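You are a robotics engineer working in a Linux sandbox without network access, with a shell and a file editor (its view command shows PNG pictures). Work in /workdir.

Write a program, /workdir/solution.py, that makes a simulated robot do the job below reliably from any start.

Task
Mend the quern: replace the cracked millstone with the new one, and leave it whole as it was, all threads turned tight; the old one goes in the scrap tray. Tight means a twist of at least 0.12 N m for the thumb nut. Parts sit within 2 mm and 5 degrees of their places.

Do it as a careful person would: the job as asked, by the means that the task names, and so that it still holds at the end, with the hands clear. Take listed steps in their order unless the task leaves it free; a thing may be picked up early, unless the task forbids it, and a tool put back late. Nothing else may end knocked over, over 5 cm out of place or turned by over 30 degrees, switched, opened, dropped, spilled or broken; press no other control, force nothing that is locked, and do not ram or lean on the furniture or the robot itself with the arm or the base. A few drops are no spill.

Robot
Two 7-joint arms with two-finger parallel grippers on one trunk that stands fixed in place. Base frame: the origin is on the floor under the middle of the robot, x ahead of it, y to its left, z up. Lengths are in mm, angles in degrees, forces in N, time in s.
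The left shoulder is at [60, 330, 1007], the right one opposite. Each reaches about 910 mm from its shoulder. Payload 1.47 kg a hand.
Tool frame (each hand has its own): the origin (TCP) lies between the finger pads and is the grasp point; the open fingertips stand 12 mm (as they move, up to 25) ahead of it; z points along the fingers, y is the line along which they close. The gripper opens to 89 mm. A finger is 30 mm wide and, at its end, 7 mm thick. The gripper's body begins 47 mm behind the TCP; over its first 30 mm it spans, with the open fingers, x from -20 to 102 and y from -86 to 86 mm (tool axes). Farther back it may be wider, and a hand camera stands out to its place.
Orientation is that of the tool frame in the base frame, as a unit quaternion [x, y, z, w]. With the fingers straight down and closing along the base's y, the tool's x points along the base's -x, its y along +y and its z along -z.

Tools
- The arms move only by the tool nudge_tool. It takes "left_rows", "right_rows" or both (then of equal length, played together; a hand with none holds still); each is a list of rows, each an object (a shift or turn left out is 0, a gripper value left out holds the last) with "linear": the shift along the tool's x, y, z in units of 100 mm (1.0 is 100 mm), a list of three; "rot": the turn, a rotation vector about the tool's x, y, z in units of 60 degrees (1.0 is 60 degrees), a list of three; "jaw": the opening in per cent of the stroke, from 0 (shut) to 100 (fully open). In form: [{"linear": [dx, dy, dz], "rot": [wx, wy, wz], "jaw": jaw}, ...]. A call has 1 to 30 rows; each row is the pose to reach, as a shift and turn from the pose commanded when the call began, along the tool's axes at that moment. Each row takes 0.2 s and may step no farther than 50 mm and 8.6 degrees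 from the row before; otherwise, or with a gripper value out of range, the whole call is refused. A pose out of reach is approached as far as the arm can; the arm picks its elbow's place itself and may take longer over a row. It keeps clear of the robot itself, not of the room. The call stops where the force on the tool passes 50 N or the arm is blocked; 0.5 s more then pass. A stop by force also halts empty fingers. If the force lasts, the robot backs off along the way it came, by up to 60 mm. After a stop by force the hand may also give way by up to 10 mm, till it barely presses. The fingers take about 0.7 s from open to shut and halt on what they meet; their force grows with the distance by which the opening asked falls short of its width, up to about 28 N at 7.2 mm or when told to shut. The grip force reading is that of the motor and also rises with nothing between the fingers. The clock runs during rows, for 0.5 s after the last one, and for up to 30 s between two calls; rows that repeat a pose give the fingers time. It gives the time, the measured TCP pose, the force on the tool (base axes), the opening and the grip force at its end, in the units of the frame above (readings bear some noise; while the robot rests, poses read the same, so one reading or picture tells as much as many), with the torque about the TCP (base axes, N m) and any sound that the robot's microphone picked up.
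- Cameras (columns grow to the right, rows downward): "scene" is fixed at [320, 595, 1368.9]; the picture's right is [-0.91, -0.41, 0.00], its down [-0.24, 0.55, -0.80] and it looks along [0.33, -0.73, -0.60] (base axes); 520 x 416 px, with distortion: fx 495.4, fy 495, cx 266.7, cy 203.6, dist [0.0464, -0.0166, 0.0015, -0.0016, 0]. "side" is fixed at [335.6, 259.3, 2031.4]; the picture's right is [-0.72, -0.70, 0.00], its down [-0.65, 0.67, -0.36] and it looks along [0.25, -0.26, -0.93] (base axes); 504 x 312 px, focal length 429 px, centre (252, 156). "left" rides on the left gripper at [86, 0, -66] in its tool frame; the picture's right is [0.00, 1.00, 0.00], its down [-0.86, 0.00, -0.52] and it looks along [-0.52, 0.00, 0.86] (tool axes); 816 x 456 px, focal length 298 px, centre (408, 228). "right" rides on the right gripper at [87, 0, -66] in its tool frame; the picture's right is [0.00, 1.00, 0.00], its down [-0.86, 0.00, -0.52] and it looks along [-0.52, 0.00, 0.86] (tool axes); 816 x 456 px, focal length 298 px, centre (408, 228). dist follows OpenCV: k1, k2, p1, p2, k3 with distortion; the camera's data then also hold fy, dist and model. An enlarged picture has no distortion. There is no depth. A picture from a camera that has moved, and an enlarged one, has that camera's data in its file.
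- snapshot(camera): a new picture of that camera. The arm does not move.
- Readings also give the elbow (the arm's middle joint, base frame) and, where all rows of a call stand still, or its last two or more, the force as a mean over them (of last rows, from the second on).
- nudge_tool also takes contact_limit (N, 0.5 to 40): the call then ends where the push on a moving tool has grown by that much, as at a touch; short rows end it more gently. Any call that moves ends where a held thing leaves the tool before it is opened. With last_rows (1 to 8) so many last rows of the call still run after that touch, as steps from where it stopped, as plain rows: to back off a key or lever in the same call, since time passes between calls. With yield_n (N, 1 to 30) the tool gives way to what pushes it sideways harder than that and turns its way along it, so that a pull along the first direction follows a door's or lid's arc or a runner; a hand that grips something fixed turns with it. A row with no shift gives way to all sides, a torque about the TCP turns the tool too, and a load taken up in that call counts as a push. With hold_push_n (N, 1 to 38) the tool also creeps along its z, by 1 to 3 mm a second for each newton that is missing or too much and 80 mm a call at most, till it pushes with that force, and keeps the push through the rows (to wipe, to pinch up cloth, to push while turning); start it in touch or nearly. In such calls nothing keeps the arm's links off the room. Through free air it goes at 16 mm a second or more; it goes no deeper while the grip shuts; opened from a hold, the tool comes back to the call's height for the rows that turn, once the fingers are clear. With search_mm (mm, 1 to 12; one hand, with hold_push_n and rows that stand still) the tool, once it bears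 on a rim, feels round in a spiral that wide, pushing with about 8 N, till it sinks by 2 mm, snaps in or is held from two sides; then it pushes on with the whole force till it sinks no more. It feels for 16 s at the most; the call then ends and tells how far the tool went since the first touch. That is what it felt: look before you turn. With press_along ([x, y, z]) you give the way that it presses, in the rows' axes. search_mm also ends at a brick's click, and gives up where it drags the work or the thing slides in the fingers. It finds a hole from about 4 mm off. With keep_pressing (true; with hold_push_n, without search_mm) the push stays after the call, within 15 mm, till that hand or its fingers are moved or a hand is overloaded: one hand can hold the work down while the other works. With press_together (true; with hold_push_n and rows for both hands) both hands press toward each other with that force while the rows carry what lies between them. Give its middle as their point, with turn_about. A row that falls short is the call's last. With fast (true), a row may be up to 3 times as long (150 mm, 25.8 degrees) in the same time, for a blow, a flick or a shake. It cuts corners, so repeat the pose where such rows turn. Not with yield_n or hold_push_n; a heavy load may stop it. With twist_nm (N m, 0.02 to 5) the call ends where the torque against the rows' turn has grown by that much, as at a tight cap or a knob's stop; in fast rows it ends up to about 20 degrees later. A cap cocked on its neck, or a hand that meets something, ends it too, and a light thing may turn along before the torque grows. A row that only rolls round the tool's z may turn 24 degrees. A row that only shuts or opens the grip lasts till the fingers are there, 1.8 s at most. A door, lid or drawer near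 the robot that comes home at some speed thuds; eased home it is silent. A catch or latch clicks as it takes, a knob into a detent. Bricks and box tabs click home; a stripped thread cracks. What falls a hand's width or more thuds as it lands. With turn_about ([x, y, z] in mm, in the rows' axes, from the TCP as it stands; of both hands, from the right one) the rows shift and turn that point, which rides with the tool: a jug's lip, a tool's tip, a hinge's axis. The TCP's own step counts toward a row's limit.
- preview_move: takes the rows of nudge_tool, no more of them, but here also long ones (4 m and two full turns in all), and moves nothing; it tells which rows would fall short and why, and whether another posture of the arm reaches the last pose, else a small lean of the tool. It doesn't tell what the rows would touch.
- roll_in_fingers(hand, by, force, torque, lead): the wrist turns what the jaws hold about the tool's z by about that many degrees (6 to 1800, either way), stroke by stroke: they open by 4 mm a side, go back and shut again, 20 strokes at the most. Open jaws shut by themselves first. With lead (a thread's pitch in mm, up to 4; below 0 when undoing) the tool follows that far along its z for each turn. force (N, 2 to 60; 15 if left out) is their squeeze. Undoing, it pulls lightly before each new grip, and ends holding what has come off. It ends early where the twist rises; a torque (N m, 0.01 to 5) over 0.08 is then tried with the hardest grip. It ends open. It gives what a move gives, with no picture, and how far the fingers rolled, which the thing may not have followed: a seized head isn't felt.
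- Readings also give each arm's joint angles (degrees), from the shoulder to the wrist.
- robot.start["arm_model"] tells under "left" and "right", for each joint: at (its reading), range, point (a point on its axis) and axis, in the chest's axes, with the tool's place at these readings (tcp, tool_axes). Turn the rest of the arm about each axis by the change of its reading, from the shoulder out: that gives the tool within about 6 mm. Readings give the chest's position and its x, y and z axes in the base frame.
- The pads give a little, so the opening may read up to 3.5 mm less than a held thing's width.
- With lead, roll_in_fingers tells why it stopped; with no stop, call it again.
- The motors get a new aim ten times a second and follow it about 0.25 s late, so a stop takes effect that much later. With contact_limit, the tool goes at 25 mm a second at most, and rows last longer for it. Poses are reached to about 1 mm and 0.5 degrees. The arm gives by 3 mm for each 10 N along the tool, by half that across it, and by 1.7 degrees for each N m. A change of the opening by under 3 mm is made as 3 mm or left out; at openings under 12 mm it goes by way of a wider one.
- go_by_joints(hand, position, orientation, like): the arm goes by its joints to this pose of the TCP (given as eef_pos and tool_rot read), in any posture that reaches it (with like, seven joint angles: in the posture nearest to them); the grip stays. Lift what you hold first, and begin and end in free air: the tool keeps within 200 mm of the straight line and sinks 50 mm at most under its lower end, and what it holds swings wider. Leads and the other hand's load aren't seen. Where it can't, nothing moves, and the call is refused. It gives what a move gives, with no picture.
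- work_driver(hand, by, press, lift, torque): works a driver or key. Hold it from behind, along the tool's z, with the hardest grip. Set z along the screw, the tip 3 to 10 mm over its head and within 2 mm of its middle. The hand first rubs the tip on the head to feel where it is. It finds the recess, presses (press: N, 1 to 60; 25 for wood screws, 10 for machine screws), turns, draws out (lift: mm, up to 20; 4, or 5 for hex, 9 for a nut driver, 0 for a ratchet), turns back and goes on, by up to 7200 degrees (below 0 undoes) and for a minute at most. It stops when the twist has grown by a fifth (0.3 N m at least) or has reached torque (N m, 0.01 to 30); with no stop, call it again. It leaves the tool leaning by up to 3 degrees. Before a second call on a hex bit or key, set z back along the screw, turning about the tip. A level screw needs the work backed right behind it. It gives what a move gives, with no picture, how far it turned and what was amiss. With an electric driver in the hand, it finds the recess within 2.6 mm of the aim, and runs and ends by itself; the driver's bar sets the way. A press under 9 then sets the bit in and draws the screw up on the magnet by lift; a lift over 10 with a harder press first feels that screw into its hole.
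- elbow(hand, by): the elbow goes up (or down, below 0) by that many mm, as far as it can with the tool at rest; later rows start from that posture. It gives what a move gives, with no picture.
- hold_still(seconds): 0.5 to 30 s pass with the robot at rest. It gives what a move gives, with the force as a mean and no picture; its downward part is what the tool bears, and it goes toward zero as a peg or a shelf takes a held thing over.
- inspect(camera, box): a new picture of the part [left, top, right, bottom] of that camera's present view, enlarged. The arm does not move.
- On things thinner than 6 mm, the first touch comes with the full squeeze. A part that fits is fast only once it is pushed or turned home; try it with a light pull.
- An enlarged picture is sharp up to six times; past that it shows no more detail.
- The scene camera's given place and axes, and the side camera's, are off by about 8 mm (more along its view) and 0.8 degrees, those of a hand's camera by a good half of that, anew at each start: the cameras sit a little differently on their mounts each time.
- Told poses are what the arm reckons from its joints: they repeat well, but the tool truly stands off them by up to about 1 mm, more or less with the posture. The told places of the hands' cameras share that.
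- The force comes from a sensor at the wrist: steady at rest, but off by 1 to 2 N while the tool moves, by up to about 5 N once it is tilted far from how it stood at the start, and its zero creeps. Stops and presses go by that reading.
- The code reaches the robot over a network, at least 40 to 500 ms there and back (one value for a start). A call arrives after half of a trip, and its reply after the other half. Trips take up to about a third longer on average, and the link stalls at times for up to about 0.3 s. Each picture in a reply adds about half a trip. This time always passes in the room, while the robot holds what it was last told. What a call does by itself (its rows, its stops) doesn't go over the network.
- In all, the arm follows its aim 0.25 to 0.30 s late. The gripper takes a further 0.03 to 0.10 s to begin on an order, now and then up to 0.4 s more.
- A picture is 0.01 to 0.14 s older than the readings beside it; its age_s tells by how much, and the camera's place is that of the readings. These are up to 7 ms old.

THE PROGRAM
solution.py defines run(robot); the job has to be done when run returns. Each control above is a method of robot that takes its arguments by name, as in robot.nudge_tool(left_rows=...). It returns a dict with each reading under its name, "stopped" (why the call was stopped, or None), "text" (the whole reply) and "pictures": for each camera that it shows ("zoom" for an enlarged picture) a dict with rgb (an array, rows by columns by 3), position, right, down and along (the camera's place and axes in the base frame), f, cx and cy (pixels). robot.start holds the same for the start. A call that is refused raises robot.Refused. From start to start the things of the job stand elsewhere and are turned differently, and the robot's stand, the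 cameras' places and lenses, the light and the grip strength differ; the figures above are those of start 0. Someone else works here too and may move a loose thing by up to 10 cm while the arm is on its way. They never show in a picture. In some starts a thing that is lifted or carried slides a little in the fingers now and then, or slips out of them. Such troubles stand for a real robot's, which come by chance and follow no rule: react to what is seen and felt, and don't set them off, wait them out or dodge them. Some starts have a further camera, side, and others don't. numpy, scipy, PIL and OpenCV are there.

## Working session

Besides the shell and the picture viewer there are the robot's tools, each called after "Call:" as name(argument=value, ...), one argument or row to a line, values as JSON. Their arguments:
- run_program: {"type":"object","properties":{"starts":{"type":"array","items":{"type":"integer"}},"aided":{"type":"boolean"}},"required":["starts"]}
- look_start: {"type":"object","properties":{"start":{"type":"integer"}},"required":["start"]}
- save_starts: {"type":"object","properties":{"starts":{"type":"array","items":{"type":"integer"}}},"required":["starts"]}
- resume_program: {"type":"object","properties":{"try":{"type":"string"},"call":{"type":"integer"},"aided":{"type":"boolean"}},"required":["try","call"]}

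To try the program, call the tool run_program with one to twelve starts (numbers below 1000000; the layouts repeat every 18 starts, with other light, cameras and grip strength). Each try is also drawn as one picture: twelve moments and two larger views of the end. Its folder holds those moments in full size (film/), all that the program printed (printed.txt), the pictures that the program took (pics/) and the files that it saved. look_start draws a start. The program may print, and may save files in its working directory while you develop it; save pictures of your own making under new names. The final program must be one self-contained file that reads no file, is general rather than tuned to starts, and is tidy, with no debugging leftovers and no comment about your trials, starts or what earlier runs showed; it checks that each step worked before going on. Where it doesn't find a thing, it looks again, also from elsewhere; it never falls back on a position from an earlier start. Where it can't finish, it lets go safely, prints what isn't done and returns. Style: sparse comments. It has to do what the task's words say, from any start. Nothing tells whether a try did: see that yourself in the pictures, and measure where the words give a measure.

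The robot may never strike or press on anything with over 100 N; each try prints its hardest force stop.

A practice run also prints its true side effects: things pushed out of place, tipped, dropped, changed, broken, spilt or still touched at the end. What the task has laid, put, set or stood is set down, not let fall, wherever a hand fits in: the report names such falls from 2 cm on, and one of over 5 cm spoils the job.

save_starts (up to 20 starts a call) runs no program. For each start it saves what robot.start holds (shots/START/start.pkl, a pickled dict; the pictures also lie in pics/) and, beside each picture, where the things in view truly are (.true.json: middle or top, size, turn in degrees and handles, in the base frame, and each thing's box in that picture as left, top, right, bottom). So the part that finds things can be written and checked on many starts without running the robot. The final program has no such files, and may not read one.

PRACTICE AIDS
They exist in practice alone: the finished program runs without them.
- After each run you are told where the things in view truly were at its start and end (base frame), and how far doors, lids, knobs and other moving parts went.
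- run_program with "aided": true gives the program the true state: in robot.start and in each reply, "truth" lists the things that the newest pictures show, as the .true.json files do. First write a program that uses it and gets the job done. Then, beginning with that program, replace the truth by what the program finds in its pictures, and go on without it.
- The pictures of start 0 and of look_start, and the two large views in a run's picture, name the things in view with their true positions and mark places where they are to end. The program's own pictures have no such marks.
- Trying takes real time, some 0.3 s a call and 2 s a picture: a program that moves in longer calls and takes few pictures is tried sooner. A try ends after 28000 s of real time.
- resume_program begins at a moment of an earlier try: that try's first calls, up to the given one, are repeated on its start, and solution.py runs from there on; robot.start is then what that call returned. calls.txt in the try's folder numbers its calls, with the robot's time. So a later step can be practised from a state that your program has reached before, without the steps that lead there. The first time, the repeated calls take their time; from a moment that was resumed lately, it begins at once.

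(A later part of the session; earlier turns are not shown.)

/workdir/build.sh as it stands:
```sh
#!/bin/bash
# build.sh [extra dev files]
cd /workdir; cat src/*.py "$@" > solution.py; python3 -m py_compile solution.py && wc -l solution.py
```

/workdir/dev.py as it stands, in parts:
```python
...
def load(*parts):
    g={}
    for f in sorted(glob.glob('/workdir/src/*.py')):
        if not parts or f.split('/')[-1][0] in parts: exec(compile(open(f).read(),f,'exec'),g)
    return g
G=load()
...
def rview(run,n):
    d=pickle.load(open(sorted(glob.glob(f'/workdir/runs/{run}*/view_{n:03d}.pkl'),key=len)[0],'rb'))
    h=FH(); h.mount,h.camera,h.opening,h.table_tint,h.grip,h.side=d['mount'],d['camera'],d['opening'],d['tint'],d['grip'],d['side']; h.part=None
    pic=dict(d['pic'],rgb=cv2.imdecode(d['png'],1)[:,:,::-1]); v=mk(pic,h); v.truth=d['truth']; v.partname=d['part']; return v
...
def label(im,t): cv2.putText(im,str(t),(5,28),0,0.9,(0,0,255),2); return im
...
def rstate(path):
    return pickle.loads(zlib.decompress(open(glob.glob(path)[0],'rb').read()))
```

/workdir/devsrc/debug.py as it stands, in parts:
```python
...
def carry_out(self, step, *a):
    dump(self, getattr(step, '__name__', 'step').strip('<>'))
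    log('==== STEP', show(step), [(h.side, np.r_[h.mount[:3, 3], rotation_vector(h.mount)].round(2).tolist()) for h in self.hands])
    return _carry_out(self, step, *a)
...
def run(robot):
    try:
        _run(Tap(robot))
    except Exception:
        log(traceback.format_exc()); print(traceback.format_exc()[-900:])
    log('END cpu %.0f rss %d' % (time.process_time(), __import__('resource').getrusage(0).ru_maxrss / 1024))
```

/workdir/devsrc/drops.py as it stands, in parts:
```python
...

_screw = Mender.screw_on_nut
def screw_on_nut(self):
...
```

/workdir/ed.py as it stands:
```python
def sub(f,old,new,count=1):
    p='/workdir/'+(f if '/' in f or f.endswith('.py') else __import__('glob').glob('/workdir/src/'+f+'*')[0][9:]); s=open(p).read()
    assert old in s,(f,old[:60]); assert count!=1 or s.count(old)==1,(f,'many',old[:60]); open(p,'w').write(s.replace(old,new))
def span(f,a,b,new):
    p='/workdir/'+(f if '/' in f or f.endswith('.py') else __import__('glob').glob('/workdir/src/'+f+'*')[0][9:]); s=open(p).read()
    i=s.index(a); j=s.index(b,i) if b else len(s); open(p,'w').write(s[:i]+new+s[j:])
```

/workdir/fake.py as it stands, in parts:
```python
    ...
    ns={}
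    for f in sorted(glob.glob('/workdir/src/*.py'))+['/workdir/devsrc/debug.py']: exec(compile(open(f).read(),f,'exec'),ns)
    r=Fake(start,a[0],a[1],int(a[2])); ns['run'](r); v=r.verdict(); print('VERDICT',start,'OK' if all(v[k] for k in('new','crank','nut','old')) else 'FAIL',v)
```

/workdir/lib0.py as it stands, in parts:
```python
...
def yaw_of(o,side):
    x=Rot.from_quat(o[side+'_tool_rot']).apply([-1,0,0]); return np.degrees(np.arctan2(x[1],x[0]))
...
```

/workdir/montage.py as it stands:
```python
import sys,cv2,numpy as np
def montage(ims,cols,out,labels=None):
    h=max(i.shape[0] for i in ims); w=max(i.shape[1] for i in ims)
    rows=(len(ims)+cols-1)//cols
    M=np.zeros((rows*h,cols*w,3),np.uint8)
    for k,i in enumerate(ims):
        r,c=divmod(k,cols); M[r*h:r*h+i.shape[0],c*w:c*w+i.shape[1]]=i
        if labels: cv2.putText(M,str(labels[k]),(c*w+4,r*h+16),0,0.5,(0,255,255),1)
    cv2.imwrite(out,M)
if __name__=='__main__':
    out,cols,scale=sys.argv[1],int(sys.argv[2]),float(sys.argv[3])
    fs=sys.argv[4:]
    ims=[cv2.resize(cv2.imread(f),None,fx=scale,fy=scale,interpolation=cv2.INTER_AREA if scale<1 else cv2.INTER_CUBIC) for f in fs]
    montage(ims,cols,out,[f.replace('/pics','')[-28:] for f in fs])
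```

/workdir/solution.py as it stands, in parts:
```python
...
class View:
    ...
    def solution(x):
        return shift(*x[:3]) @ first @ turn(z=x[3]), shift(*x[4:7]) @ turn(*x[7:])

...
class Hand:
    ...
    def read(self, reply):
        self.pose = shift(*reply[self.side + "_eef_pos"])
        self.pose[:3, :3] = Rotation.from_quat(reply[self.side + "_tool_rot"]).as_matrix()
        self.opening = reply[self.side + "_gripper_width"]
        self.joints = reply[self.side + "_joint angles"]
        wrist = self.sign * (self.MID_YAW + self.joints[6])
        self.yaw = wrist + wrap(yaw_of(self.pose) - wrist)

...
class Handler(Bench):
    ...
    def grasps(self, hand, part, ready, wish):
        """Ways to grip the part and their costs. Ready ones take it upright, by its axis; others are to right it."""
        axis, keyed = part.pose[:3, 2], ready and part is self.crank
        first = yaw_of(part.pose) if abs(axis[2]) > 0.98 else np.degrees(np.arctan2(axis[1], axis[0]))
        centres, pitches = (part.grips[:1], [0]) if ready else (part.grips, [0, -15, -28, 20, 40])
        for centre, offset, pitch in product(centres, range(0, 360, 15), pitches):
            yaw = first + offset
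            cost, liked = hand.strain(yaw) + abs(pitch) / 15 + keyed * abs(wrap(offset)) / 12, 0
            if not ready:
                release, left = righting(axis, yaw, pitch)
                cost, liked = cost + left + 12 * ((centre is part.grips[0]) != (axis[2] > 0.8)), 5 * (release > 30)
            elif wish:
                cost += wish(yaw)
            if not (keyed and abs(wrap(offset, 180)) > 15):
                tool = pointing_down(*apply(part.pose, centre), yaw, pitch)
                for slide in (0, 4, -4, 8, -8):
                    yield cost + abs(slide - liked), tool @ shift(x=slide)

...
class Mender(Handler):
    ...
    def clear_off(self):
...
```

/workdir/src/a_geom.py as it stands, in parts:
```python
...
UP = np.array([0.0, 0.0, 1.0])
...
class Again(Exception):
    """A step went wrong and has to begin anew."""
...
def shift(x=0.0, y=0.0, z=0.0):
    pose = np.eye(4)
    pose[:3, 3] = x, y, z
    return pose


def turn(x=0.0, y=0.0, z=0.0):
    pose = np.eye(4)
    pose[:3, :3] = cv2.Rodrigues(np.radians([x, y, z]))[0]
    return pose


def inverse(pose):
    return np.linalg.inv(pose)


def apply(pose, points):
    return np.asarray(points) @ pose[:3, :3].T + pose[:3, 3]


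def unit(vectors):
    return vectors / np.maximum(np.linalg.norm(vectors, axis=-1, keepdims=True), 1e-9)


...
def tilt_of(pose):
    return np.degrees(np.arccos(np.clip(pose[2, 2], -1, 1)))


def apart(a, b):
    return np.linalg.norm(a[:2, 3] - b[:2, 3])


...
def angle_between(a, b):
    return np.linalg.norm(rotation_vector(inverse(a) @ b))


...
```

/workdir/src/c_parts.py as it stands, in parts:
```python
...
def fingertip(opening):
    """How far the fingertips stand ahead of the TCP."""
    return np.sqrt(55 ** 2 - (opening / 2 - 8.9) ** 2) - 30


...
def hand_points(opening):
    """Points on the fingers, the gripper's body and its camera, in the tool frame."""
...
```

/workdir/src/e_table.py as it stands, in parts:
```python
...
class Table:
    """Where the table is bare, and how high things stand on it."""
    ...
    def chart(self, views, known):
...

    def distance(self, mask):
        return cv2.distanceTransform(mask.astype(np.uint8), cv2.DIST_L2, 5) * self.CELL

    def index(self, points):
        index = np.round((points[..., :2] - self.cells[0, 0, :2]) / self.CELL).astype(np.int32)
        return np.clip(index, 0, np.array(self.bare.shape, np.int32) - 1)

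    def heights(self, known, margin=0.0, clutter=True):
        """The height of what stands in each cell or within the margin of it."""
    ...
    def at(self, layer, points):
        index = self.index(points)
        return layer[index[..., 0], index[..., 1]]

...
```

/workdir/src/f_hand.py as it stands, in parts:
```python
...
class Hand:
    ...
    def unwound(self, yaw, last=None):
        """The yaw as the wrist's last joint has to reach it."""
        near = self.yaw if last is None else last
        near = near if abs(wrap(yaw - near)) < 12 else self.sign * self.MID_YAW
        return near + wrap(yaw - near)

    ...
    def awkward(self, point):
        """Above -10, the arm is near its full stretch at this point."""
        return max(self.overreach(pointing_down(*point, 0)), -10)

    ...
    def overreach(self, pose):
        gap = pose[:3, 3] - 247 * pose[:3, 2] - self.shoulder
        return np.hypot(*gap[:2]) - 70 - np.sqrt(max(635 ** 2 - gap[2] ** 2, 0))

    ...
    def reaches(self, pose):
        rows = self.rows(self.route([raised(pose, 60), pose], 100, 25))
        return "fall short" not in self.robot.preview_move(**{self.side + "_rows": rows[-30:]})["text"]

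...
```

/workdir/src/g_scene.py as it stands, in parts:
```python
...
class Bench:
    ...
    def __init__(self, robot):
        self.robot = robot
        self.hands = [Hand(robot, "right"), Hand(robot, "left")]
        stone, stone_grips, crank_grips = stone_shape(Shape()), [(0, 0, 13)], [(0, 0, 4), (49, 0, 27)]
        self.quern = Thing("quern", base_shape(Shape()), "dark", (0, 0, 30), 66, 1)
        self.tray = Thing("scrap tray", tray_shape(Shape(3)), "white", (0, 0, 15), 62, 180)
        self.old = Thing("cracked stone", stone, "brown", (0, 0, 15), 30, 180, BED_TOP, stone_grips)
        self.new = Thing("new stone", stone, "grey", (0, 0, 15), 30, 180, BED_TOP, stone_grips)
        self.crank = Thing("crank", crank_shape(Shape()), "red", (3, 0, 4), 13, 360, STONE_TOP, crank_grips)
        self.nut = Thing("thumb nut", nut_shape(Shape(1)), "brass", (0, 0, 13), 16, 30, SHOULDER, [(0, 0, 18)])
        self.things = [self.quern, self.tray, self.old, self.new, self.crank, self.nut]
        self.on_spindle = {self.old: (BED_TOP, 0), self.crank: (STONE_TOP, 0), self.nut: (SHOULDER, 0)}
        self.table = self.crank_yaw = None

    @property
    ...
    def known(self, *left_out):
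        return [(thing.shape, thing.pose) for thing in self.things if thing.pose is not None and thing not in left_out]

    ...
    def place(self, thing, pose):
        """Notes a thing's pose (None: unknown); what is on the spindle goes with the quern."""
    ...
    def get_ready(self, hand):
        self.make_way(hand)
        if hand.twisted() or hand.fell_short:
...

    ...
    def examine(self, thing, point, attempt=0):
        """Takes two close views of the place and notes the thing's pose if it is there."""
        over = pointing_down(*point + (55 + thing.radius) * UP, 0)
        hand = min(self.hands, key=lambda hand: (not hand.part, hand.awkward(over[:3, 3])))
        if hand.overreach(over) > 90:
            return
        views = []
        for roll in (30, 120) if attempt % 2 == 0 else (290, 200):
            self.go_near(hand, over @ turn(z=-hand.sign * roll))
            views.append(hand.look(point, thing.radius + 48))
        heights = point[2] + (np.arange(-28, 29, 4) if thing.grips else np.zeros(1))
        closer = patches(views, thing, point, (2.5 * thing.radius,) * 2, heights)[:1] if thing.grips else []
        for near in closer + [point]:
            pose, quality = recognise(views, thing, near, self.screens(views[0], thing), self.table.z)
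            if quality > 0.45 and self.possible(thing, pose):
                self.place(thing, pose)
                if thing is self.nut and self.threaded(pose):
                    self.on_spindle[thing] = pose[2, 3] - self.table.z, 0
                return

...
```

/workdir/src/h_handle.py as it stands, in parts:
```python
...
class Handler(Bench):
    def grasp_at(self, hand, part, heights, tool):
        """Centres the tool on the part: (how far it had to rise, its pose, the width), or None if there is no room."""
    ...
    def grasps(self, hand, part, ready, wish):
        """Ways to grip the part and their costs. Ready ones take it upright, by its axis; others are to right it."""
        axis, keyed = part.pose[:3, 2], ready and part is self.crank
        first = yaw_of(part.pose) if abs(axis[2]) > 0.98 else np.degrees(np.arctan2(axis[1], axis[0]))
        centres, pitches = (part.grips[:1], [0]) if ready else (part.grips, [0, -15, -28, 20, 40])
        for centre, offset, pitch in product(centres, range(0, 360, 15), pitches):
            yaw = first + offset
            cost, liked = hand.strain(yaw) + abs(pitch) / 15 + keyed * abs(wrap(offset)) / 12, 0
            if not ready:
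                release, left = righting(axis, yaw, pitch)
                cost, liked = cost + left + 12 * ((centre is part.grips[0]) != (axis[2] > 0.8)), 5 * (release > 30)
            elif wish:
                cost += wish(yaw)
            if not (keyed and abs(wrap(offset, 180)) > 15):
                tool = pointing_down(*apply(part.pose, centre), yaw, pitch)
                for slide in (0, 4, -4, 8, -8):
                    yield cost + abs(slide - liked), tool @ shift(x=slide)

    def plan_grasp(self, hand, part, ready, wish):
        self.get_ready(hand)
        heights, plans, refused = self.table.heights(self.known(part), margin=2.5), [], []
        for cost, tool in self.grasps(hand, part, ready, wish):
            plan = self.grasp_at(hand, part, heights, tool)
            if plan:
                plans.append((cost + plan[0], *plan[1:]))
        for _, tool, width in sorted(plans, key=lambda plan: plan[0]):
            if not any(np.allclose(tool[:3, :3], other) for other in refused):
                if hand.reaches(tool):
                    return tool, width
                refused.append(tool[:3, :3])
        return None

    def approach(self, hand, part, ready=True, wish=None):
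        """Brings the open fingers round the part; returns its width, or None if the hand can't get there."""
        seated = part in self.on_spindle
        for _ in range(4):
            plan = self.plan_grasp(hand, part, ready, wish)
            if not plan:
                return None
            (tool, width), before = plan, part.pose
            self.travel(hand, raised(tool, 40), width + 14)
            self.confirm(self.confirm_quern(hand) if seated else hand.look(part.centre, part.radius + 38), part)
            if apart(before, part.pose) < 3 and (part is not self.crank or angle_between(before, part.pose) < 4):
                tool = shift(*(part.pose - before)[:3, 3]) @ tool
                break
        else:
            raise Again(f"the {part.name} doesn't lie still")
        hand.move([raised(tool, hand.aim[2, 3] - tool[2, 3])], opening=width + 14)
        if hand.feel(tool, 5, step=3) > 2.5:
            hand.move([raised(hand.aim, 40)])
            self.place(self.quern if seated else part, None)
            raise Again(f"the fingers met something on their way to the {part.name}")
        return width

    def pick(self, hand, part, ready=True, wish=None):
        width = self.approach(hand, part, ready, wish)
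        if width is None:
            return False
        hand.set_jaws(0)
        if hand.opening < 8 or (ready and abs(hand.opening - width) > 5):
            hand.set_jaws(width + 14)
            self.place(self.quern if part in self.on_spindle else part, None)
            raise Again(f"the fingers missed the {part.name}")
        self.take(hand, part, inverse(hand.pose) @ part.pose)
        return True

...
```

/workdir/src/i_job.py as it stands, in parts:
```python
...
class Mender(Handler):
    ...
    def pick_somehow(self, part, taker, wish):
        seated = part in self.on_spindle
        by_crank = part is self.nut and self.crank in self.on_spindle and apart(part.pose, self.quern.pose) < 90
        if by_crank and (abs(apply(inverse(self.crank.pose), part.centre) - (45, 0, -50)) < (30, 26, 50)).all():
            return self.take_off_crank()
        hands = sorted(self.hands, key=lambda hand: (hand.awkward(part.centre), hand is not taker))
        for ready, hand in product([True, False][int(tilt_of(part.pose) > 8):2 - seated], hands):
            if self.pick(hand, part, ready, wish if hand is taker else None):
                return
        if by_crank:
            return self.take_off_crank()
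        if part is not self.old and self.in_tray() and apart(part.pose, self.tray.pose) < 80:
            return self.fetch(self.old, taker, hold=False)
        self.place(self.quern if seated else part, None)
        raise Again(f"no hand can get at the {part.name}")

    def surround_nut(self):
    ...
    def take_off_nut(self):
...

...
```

View /workdir/v/a.png

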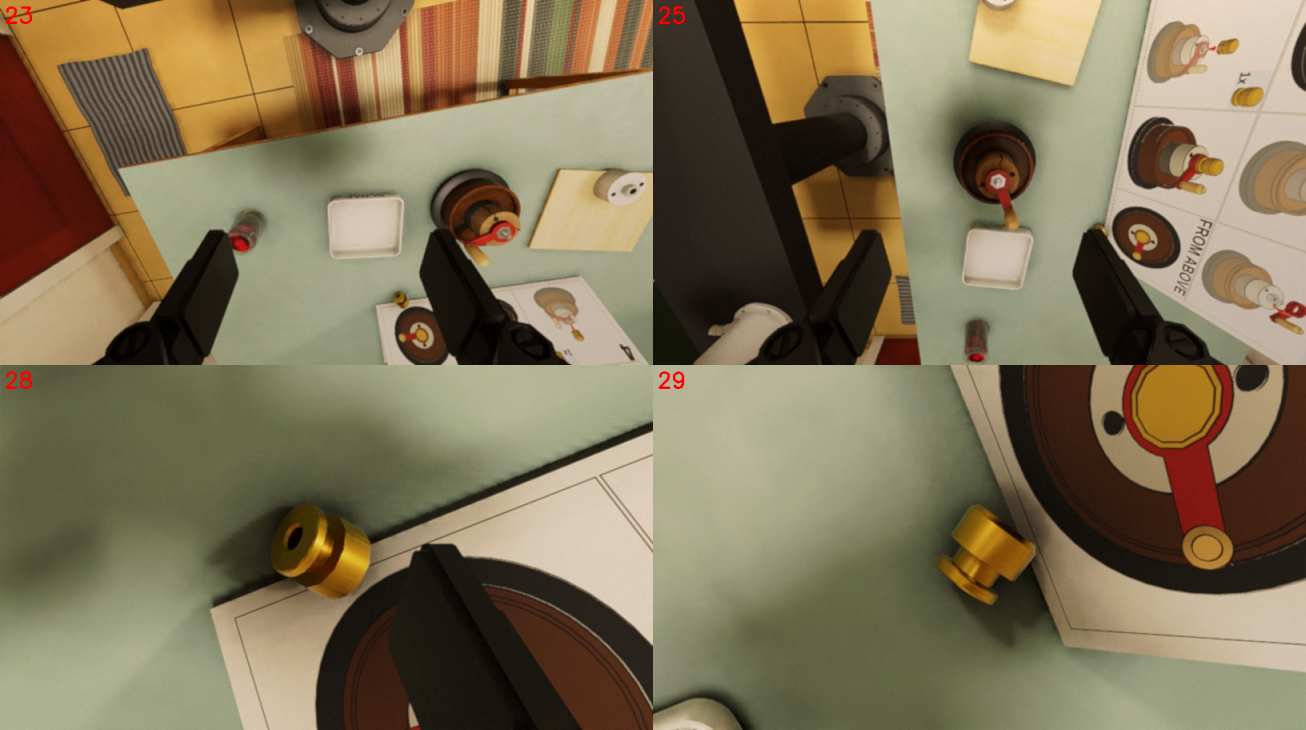

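View /workdir/runs/016_start217/film/11_760s.png

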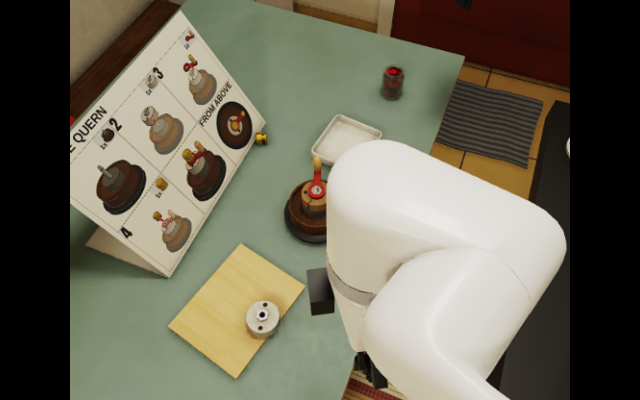

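```bash
cd /workdir && grep -n "heights(" src/*.py | cut -c1-170; cat > /tmp/t17.py <<'E'
import sys; sys.path.insert(0,'/workdir')
from dev import *
st=rstate('/workdir/runs/016_start217/state_044*')
class R:
    start=pickle.load(open('/workdir/shots/9/start.pkl','rb')); Refused=Exception
m=Mender(R()); m.table=Table(st['z']); m.table.__dict__.update(st['table'])
for t in m.things: t.pose=st['poses'][t.name]
vs=[rview('016_start217',n) for n in (23,24,25)]
c=np.array([768,-83,754.]); 
m.nut.pose=shift(*c)@turn(z=27.7)@turn(y=90)@shift(z=-12)
m.table.chart(vs,m.known())
T=m.table; i,j=T.index(c)
np.set_printoptions(linewidth=250)
print(T.cells[i-8:i+22:2,j,0]); print(T.clutter[i-8:i+22:2,j-20:j+21:2].astype(int))
im=cv2.applyColorMap(np.clip(T.heights(m.known())-T.z,0,255).astype(np.uint8),cv2.COLORMAP_JET); im[~T.top]//=3
cv2.imwrite('/workdir/v/a.png',cv2.resize(im[::-1,::-1],None,fx=1.5,fy=1.5))
E
python3 /tmp/t17.py; grep -h -o "quern leaflet[^}]*" shots/*/pics/*.true.json | head -0; python3 - <<'E'
import json,glob
seen=0
for f in sorted(glob.glob('/workdir/shots/*/pics/*.true.json')):
    for t in json.load(open(f))['things']:
        if 'leaflet' in t['name'] and seen<8: print(f.split('/')[3],{k:v for k,v in t.items() if k!='box'}); seen+=1
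E
```

```text
src/e_table.py:81:        unknown &= self.heights(known, clutter=False) < self.z + 1
src/e_table.py:83:        self.clutter = np.maximum(self.guess_heights(unknown), BOARD_TOP * (board > bare) * self.top)
src/e_table.py:85:    def guess_heights(self, mask):
src/e_table.py:101:    def heights(self, known, margin=0.0, clutter=True):
src/g_scene.py:98:        heights = self.table.heights(self.known(), margin=10)
src/g_scene.py:195:        return self.table.at(self.table.heights(self.known(), margin=25, clutter=False), cells) + 45
src/h_handle.py:52:        heights, plans, refused = self.table.heights(self.known(part), margin=2.5), [], []
src/h_handle.py:115:        heights, refused = self.table.heights(self.known(), margin=6), []
src/h_handle.py:133:        heights = table.heights(self.known()) - table.z
[747.5 752.5 757.5 762.5 767.5 772.5 777.5 782.5 787.5 792.5 797.5 802.5 807.5 812.5 817.5]
[[  0   0   0   0   0   0   0   0   0   0   0   0   0   0   0   0   0   0   0   0   0]
 [  0   0   0   0   0   0   0   0   0   0   0   0   0   0   0   0   0   0   0   0   0]
 [  0   0   0   0   0   0   0   0   0   0   0   0   0   0   0   0   0   0   0   0   0]
 [  0   0   0   0   0   0   0   0   0   0   0   0   0   0   0   0   0   0   0   0   0]
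 [  0   0   0   0   0   0   0   0   0   0   0   0   0   0   0   0   0   0   0   0   0]
 [  0   0   0   0   0   0   0   0   0   0   0   0   0   0   0   0   0   0   0   0   0]
 [  0   0   0   0   0   0   0   0   0   0   0   0   0   0   0   0   0   0   0   0   0]
 [  0   0   0   0   0   0   0   0   0   0   0   0   0   0   0   0   0   0   0   0   0]
 [  0   0   0  73  77   0  77   0   0   0  77  77  77  77   0  77  77   0  77  73   0]
 [  0  81  81  81  85  85  85  85  85  85  85  85  85  85  85  85  85  85  85  81  81]
 [ 85  88  88  88  92  92  92  92  92  92  92  92  92  92  92  92  92  92  92  88  88]
 [ 96  96  96  96 100 100 100 100 100 100 100 100 100 100 100 100 100 100 100  96  96]
 [103 103 103 103 107 107 107 107 107 107 107 107 107 107 107 107 107 107 107 103 103]
 [111 111 111 111 115 115 115 115 115 115 115 115 115 115 115 115 115 115 115 111 111]
 [118 118 118 118 122 122 122 122 122 122 122 122 122 122 122 122 122 122 122 118 118]]
105 {'name': 'quern leaflet', 'centre': [814.0, 13.0, 873.0], 'size': [420.0, 193.0, 265.0], 'yaw': -101.0, 'tilt': 0, 'foot_top_z': [740.0, 1005.0]}
105 {'name': 'quern leaflet', 'centre': [814.0, 13.0, 873.0], 'size': [420.0, 193.0, 265.0], 'yaw': -101.0, 'tilt': 0, 'foot_top_z': [740.0, 1005.0]}
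105 {'name': 'quern leaflet', 'centre': [814.0, 13.0, 873.0], 'size': [420.0, 193.0, 265.0], 'yaw': -101.0, 'tilt': 0, 'foot_top_z': [740.0, 1005.0]}
105 {'name': 'quern leaflet', 'centre': [814.0, 13.0, 873.0], 'size': [420.0, 193.0, 265.0], 'yaw': -101.0, 'tilt': 0, 'foot_top_z': [740.0, 1005.0]}
116 {'name': 'quern leaflet', 'centre': [791.0, 10.0, 873.0], 'size': [420.0, 193.0, 265.0], 'yaw': -94.0, 'tilt': 0, 'foot_top_z': [740.0, 1005.0]}
116 {'name': 'quern leaflet', 'centre': [791.0, 10.0, 873.0], 'size': [420.0, 193.0, 265.0], 'yaw': -94.0, 'tilt': 0, 'foot_top_z': [740.0, 1005.0]}
116 {'name': 'quern leaflet', 'centre': [791.0, 10.0, 873.0], 'size': [420.0, 193.0, 265.0], 'yaw': -94.0, 'tilt': 0, 'foot_top_z': [740.0, 1005.0]}
116 {'name': 'quern leaflet', 'centre': [791.0, 10.0, 873.0], 'size': [420.0, 193.0, 265.0], 'yaw': -94.0, 'tilt': 0, 'foot_top_z': [740.0, 1005.0]}
```

View /workdir/v/a.png

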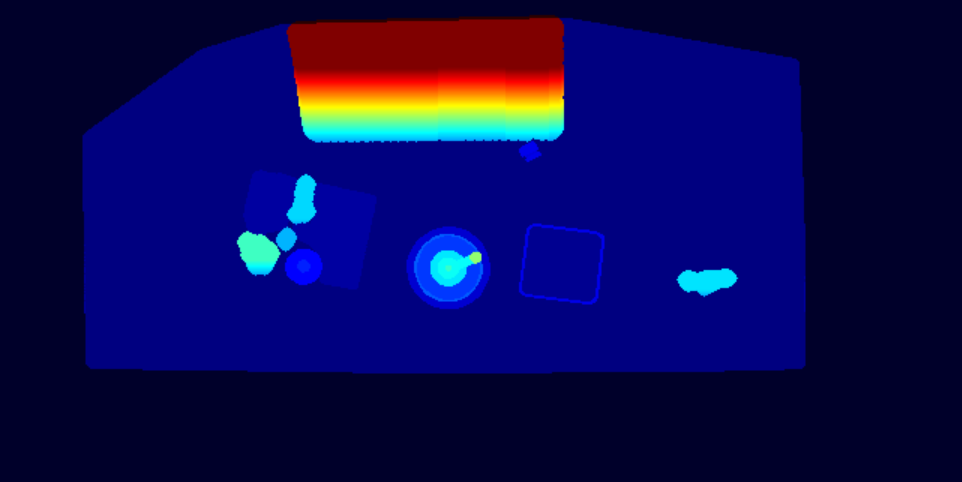

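```bash
cd /workdir && cat >> /tmp/t17.py <<'E'
h=m.hands[0]; H=T.heights(m.known(m.nut),margin=2.5)
from collections import Counter
rows=[]
for c,t in m.grasps(h,m.nut,False,None):
    if h.overreach(t)<=30:
        local=apply(inverse(t)@m.nut.pose,m.nut.shape.edges[:,0]); b=local[(abs(local[:,0])<16)&(local[:,2]<9),1]; w=round(np.ptp(b))
        t2=t@shift(y=(b.min()+b.max())/2,z=9-fingertip(w)); P=np.vstack([hand_points(w),hand_points(w+14)]); Q=apply(t2,P); cl=Q[:,2]-T.at(H,Q); k=cl.argmin()
        rows.append((round(cl[k],1),round(c),round(yaw_of(t)),round(180-tilt_of(t)),round(h.overreach(t2)),w,P[k].round().tolist()))
for r in sorted(rows,key=lambda r:-r[0])[:14]: print(r)
print(len(rows))
E
python3 /tmp/t17.py | tail -15
```

```text
(np.float64(-1.5), 105, -2, 15, -20, 34, [15.0, -18.0, 24.0])
(np.float64(-66.7), 110, 178, 40, -107, 34, [15.0, -18.0, 24.0])
(np.float64(-67.9), 106, 178, 40, -105, 34, [15.0, -18.0, 24.0])
(np.float64(-69.0), 106, -2, 28, -69, 34, [-15.0, 18.0, 24.0])
(np.float64(-70.4), 103, 178, 20, -40, 34, [15.0, -25.0, 24.0])
(np.float64(-70.9), 102, -2, 28, -66, 34, [-15.0, -18.0, 24.0])
(np.float64(-72.8), 99, 178, 20, -36, 34, [15.0, -18.0, 24.0])
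(np.float64(-72.8), 102, 178, 40, -102, 34, [15.0, -21.0, 24.0])
(np.float64(-73.9), 101, -2, 15, -17, 34, [-15.0, 18.0, 24.0])
(np.float64(-74.0), 98, 178, 40, -99, 34, [15.0, -18.0, 24.0])
(np.float64(-74.2), 110, 163, 40, -81, 35, [15.0, -22.0, 24.0])
(np.float64(-74.2), 110, -167, 40, -120, 32, [15.0, 20.0, 25.0])
(np.float64(-75.2), 100, 178, 40, -97, 34, [15.0, -18.0, 24.0])
(np.float64(-75.4), 106, -167, 40, -117, 32, [15.0, 20.0, 25.0])
197
```

```bash
cd /workdir && python3 - <<'E'
from ed import *
sub('e','''    def distance(self, mask):''','''    def sloping_clutter(self, point):
        """The clutter if what stands beside the point leans away from it, as a leaflet does."""
        away = np.linalg.norm((self.cells - point)[..., :2], axis=2)
        return np.clip(np.maximum(1.8 * (self.distance(self.clutter > 20) - 5), 3 * (away - 45)), 0, self.clutter)

    def distance(self, mask):''')
sub('e','''    def heights(self, known, margin=0.0, clutter=True):
        """The height of what stands in each cell or within the margin of it."""
        heights = (self.z + self.clutter * clutter).astype(np.float32)
''','''    def heights(self, known, margin=0.0, clutter=None):
        """The height of what stands in each cell or within the margin of it."""
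        heights = np.full(self.bare.shape, self.z + (self.clutter if clutter is None else clutter), np.float32)
''')
sub('e','clutter=False','clutter=0')
sub('g','clutter=False','clutter=0')
sub('e','''        return np.clip(np.maximum(1.8 * (self.distance(self.clutter > 20) - 5), 3 * (away - 45)), 0, self.clutter)
''','''        slope = np.maximum(1.8 * (self.distance(self.clutter > 20) - 5), 3 * (away - 45))
        return np.where(self.clutter > 20, np.clip(slope, 0, self.clutter), self.clutter)
''')
span('h','    def plan_grasp(','    def approach(','''    def plan_grasp(self, hand, part, ready, wish):
        self.get_ready(hand)
        refused = []
        for clutter in [None] if ready else [None, self.table.sloping_clutter(part.centre)]:
            heights, plans = self.table.heights(self.known(part), 2.5, clutter), []
            for cost, tool in self.grasps(hand, part, ready, wish):
                plan = self.grasp_at(hand, part, heights, tool)
                if plan:
                    lift, tool, width = plan
                    cost += sum(25 * (apart(tool, bad) < 7 and angle_between(tool, bad) < 20) for bad in self.botched)
                    plans.append((cost + lift, tool, width))
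            for _, tool, width in sorted(plans, key=lambda plan: plan[0]):
                if not any(np.allclose(tool[:3, :3], other) for other in refused):
                    if hand.reaches(tool):
                        return tool, width
                    refused.append(tool[:3, :3])
        return None

    def botch(self, tool, part, reason):
        """Notes a grip that failed, so that the next try begins with a new look and takes another."""
        self.botched.append(tool)
        self.place(self.quern if part in self.on_spindle else part, None)
        raise Again(reason)

''')
sub('h','''            self.place(self.quern if seated else part, None)
            raise Again(f"the fingers met something on their way to the {part.name}")
''','''            self.botch(tool, part, f"the fingers met something on their way to the {part.name}")
''')
sub('h','''            self.place(self.quern if part in self.on_spindle else part, None)
            raise Again(f"the fingers missed the {part.name}")
''','''            self.botch(hand.pose, part, f"the fingers missed the {part.name}")
''')
sub('h','[0, -15, -28, 20, 40]','[0, -15, -28, 20, 40, 55]')
sub('g','''        self.table = self.crank_yaw = None
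''','''        self.table, self.crank_yaw, self.botched = None, None, []
''')
sub('g','hand.overreach(over) > 90:','hand.overreach(over) > 90 + 30 * attempt:')
E
cat > /tmp/tplan.py <<'E'
import sys; sys.path.insert(0,'/workdir')
from dev import *
rng=np.random.default_rng(int(sys.argv[1]))
class R:
    start=pickle.load(open('/workdir/shots/9/start.pkl','rb')); Refused=Exception
G['Hand'].reaches=lambda h,t: h.overreach(t)<5 and abs(h.unwound(yaw_of(t))-h.sign*140)<170
G['Bench'].get_ready=lambda s,h: None
n=bad=hit=0
for f in sorted(glob.glob('/workdir/runs/01[46]_*/state_*take_off_nut.pkz')):
    st=rstate(f); m=Mender(R()); T=m.table=Table(st['z']); T.__dict__.update(st['table'])
    for t in m.things: t.pose=st['poses'][t.name]
    lab,k=ndimage.label(T.clutter>60); card=lab==1+np.argmax(np.bincount(lab.ravel())[1:])
    cols=np.flatnonzero(card.any(0)); cols=cols[len(cols)//5:-len(cols)//5]; ex=T.cells[card.argmax(0)[cols],cols]
    a,b=np.polyfit(ex[:,1],ex[:,0],1); nrm=unit(np.array([1,-a,0.]))
    out=[]
    for trial in range(4):
        y=rng.uniform(ex[0,1]-60,ex[-1,1]+60); edge=np.array([a*y+b+rng.uniform(-4,5),y,T.z])
        tilt=rng.choice([90,90,90,180,0]); P=shift(*edge-40*nrm+UP*(14 if tilt==90 else 12))@turn(z=rng.uniform(0,360))@turn(y=tilt)@shift(z=-12)
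        pen=lambda Q:(((Q-edge)@nrm)-(Q[:,2]-T.z)*0.51).max()
        P=shift(*-pen(apply(P,m.nut.corners))*nrm)@P; m.nut.pose=P; m.on_spindle.pop(m.nut,None); t0=time.time(); plan=None
        for ready,h in product([True,False][int(tilt>8):],sorted(m.hands,key=lambda h:h.awkward(m.nut.centre))):
            plan=m.plan_grasp(h,m.nut,ready,None)
            if plan: break
        n+=1; far=min(np.hypot(*(m.nut.centre-h.shoulder)[:2]) for h in m.hands)
        if not plan: bad+=1; out.append('NONE(t%d d%.0f)'%(tilt,far))
        else:
            p=pen(apply(plan[0],hand_points(plan[1]+14))); hit+=p>1; out.append('t%d d%.0f lean%.0f pen%.0f %.0fs'%(tilt,far,180-tilt_of(plan[0]),p,time.time()-t0))
    print(f.split('/')[3],round(b),out)
print(n,'none',bad,'hit',hit)
E
python3 /tmp/tplan.py 0
```

```text
014_start201 781 ['t90 d737 lean40 pen4 0s', 't90 d730 lean40 pen-7 0s', 't90 d732 lean55 pen-4 0s', 'NONE(t0 d733)']
014_start203 830 ['t90 d816 lean55 pen-19 0s', 't0 d798 lean40 pen-0 0s', 't90 d758 lean40 pen-5 0s', 'NONE(t180 d824)']
014_start205 752 ['t0 d749 lean40 pen-3 0s', 't180 d658 lean55 pen-3 0s', 'NONE(t180 d693)', 't0 d705 lean15 pen-5 0s']
014_start206 695 ['t180 d685 lean40 pen1 0s', 't90 d664 lean40 pen-0 0s', 't90 d666 lean55 pen-4 0s', 't90 d635 lean40 pen-0 0s']
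014_start207 738 ['t180 d722 lean55 pen-6 0s', 't90 d714 lean55 pen-2 0s', 't0 d734 lean15 pen-0 0s', 'NONE(t180 d688)']
014_start209 748 ['NONE(t90 d687)', 't90 d696 lean28 pen-5 0s', 't90 d673 lean0 pen27 0s', 't90 d701 lean55 pen-5 0s']
014_start214 784 ['NONE(t180 d699)', 't180 d648 lean55 pen-5 0s', 't90 d773 lean55 pen2 0s', 't0 d772 lean15 pen-8 0s']
014_start216 871 ['t90 d867 lean55 pen-5 0s', 't90 d861 lean55 pen-6 0s', 't90 d812 lean55 pen0 0s', 't0 d842 lean40 pen-5 0s']
016_start217 787 ['t90 d727 lean15 pen-8 0s', 't180 d713 lean55 pen-6 0s', 't90 d759 lean55 pen-1 0s', 't90 d748 lean40 pen1 0s']
016_start218 807 ['t90 d786 lean40 pen-3 0s', 't90 d783 lean20 pen6 0s', 't90 d777 lean20 pen6 0s', 't90 d790 lean20 pen0 0s']
016_start220 798 ['t90 d778 lean55 pen-5 0s', 't0 d795 lean55 pen-6 0s', 't0 d758 lean40 pen-3 0s', 't0 d794 lean40 pen-13 0s']
016_start222 747 ['NONE(t180 d708)', 't0 d716 lean15 pen2 0s', 't90 d722 lean20 pen7 0s', 't0 d706 lean20 pen5 0s']
016_start224 696 ['t180 d657 lean55 pen-1 0s', 't90 d676 lean40 pen2 0s', 't90 d666 lean55 pen-2 0s', 't0 d671 lean40 pen-4 0s']
016_start226 738 ['t90 d680 lean55 pen-5 0s', 'NONE(t180 d696)', 't180 d712 lean40 pen2 0s', 't90 d681 lean55 pen-8 0s']
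016_start228 832 ['t180 d664 lean28 pen7 0s', 't0 d722 lean15 pen-0 0s', 't0 d698 lean15 pen-1 0s', 't180 d673 lean0 pen9 0s']
016_start234 876 ['t0 d774 lean15 pen-3 0s', 't90 d769 lean55 pen-1 0s', 't90 d814 lean55 pen-2 0s', 't180 d767 lean55 pen1 0s']
64 none 8 hit 14
```

```bash
cd /workdir && python3 - <<'E'
from ed import *
sub('h','''        for centre, offset, pitch in product(centres''','''        if part is self.nut and axis[2] < -0.8:
            centres = [part.middle]
        for centre, offset, pitch in product(centres''')
E
python3 /tmp/tplan.py 0 | tail -1
cat > mkres.py <<'E'
# mkres.py state-glob lost,parts first_step n_steps [extra dev files] : solution.py that goes on from a dumped state
import sys,glob,base64,pickle,subprocess,zlib
path,lost,first,count,*extra=sys.argv[1:]
blob=open(glob.glob(path)[0],'rb').read()
subprocess.run(['./build.sh','devsrc/debug.py',*extra])
open('solution.py','a').write('''

def _run(robot):
    import base64, zlib
    st = pickle.loads(zlib.decompress(base64.b64decode(%r)))
    hands = {}
    for d in st['hands']:
        h = Hand.__new__(Hand); h.__dict__.update(d); h.robot, h.part = robot, None; h.read(robot.start); h.aim = h.pose; hands[h.side] = h
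    g = globals(); real = g['Hand']; g['Hand'] = lambda robot, side: hands[side]
    m = Mender(robot); g['Hand'] = real
    m.table = Table(st['z']); m.table.__dict__.update(st['table']); m.__dict__.update({k: v for k, v in st['extra'].items() if k != 'robot'})
    m.on_spindle = {t: st['on'][t.name] for t in m.things if t.name in st['on']}
    for t in m.things: t.pose = st['poses'][t.name]
    for name in %r.split(','):
        if name: m.place(getattr(m, name), None); m.on_spindle.pop(getattr(m, name), None)
    steps = [(m.take_off_nut, m.nut), (m.take_off_crank, m.crank), (m.scrap_old_stone, m.old), (m.fit_new_stone, m.new), (m.fit_crank, m.crank), (m.screw_on_nut, m.nut), (m.scrap_old_stone, m.old)]
    try:
        for step in steps[%s:][:%s]:
            m.carry_out(*step); print('Done', step[0].__name__)
    except Exception as e: print('Stopped', repr(e))
    m.clear_off()
'''%(base64.b64encode(blob).decode(),lost,first,count))
E
python3 mkres.py 'runs/016_start217/state_044*' nut 0 1; sed -n 66,71p runs/016_start217/calls.txt
```

```text
64 none 2 hit 12
1690 solution.py
66 371.7 s preview_move
67 373.2 s nudge_tool
68 374.9 s nudge_tool
69 376.7 s hold_still
70 377.9 s nudge_tool
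71 382.0 s nudge_tool
```

Call:
resume_program(
  try="016_start217",
  call=69,
  aided=true,
)

```text
start 217: the program ran to its end; ended at 549 s after 57 calls; force stops 0; side effects: none; picture: runs/017_start217/film.png
truly, at the start (base frame, mm): spice quern middle [573.0, 54.0, 794.0], turned -69.0 degrees; new millstone middle [576.0, 294.0, 764.0], turned -165.0 degrees; quern crank middle [581.0, 33.0, 851.0], turned -69.0 degrees; thumb nut middle [573.0, 54.0, 851.0], turned -69.0 degrees; cracked millstone middle [573.0, 54.0, 822.0], turned -69.0 degrees; quern scrap top [580.0, -135.0, 744.0], turned -97.0 degrees; quern parts board middle [633.0, 286.0, 744.0], turned -102.0 degrees; scrap tray middle [580.0, -135.0, 753.0], turned -97.0 degrees; cherry jar middle [540.0, -340.0, 777.0], turned -103.0 degrees
truly, at the end (base frame, mm): spice quern middle [573.0, 54.0, 794.0], turned -69.0 degrees; new millstone middle [576.0, 294.0, 764.0], turned -165.0 degrees; quern crank middle [581.0, 33.0, 851.0], turned -70.0 degrees; thumb nut middle [503.0, -35.0, 752.0], turned -49.0 degrees; cracked millstone middle [573.0, 54.0, 822.0], turned -69.0 degrees; quern scrap top [580.0, -135.0, 744.0], turned -97.0 degrees; cherry jar middle [540.0, -340.0, 777.0], turned -103.0 degrees; quern parts board middle [633.0, 286.0, 744.0], turned -102.0 degrees; scrap tray middle [580.0, -135.0, 753.0], turned -97.0 degrees
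Done take_off_nut
```

```bash
cd /workdir; ./build.sh; grep "plan_grasp\|recognise\|set_down(\|feel(\|set_jaws\|!!\|untwist\|short\|measure_grip ->" runs/017_start217/log.txt | sed 's/ t180.0//g; s/(right, /(R /; s/\[\[shape.*of [0-9]\]//' | cut -c1-230
```

```text
1562 solution.py
 400.9 #11    recognise([view4, view5], thumb nut, [652.0, -8.0, 901.8], , 740.82) -> [(653.0 -19.4 906.7 y172.8 t93.0), 0.28]  cpu 9.1
 400.9 #11    recognise([view4, view5], thumb nut, [612.0, 8.0, 885.8], , 740.82) -> [(616.7 -6.2 881.6 y68.2 t120.0), 0.26]  cpu 9.3
 429.1 #15    recognise([view6, view7], thumb nut, [772.0, -84.0, 751.8], , 740.82) -> [(758.6 -87.9 755.0 y27.5 t90.2), 0.62]  cpu 9.1
 429.1 #16     plan_grasp(R thumb nut, False, None) -> [(765.2 -84.4 769.7 y-152.3 t125.0), 28]  
 458.7 #23     feel(R (763.4 -86.0 769.7 y-152.3 t125.0), 5, step=3) -> 0.00 at (764.2 -85.8 771.9 y-152.4 t124.2) w42.5 F[-5, -3, 4] j[-2, 61, 27, 96, 3, -27, -31] 
 460.1 #24    set_jaws(R 0) -> None at (764.0 -85.6 769.3 y-152.5 t124.6) w26.9 F[-3, -2, 1] j[-2, 61, 27, 96, 3, -26, -31] 
 460.1 #25    set_down(R [685.0, -245.0, 740.8], -90, 55.20)
 470.1 #28      measure_grip -> None grip (18.4 1.0 -3.2 y146.4 t145.5) sure True part (686.2 -256.9 765.2 y89.7 t90.4) T[@470 [685.0, -244.0, 767.0] foot 749.0 y1.0 t90]
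 475.5 #30     feel(R (685.0 -248.9 761.7 y-90.0 t124.8), 2.50) -> 6.99 at (686.0 -249.3 768.7 y-90.0 t124.7) w26.9 F[-4, 0, 2] j[-52, 88, 72, 80, -25, 58, -90] 
 476.7 #31      set_jaws(R 40.90) -> None at (685.9 -249.3 768.7 y-90.0 t124.8) w41.1 F[-4, 0, 1] j[-52, 88, 72, 80, -25, 59, -90] 
 489.2 #36     recognise([view10, view11], thumb nut, [687.0, -248.2, 751.7], , 740.82) -> [(686.7 -255.7 754.6 y90.8 t90.2), 0.69]  cpu 8.2
 489.2 #37     plan_grasp(R thumb nut, False, None) -> [(686.3 -229.7 770.2 y-89.1 t165.0), 27]  
 508.0 #41     feel(R (686.3 -229.4 770.2 y-89.1 t165.0), 5, step=3) -> 0.00 at (686.5 -229.6 770.3 y-89.1 t164.8) w41.5 F[0, 0, 0] j[-16, 60, 48, 76, -59, 74, -49] 
 509.2 #42    set_jaws(R 0) -> None at (686.2 -229.1 770.5 y-89.0 t165.0) w26.9 F[0, 0, 0] j[-16, 60, 48, 76, -58, 74, -49] 
 509.2 #43    set_down(R [505.0, -35.0, 740.8], -150, 60.00)
 518.0 #46      measure_grip -> None grip (21.7 0.6 -25.2 y-175.1 t70.9) sure True part (504.5 -35.2 756.6 y44.6 t11.1) T[@518 [506.0, -34.0, 768.0] foot 752.0 y-45.0 t11]
 523.3 #48     feel(R (494.6 -41.0 764.7 y-150.0 t120.0), 2.50) -> 9.54 at (495.1 -40.7 774.2 y-150.0 t120.0) w26.9 F[-3, -2, 1] j[36, 44, 0, 144, 6, -68, 1] 
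 524.6 #49      set_jaws(R 40.90) -> None at (495.0 -40.7 774.1 y-150.0 t120.0) w41.1 F[-3, -2, 1] j[36, 44, 0, 144, 6, -68, 1] 
 540.1 #55     recognise([view14, view15], thumb nut, [503.1, -38.5, 751.6], , 740.82) -> [(504.5 -35.1 740.1 y12.4 t0.5), 0.70]  cpu 1.1
```

```bash
cd /workdir && python3 - <<'E'
from ed import *
span('devsrc/drops.py','_screw = Mender',None,'')
E
./build.sh devsrc/debug.py devsrc/drops.py
```

```text
1707 solution.py
```

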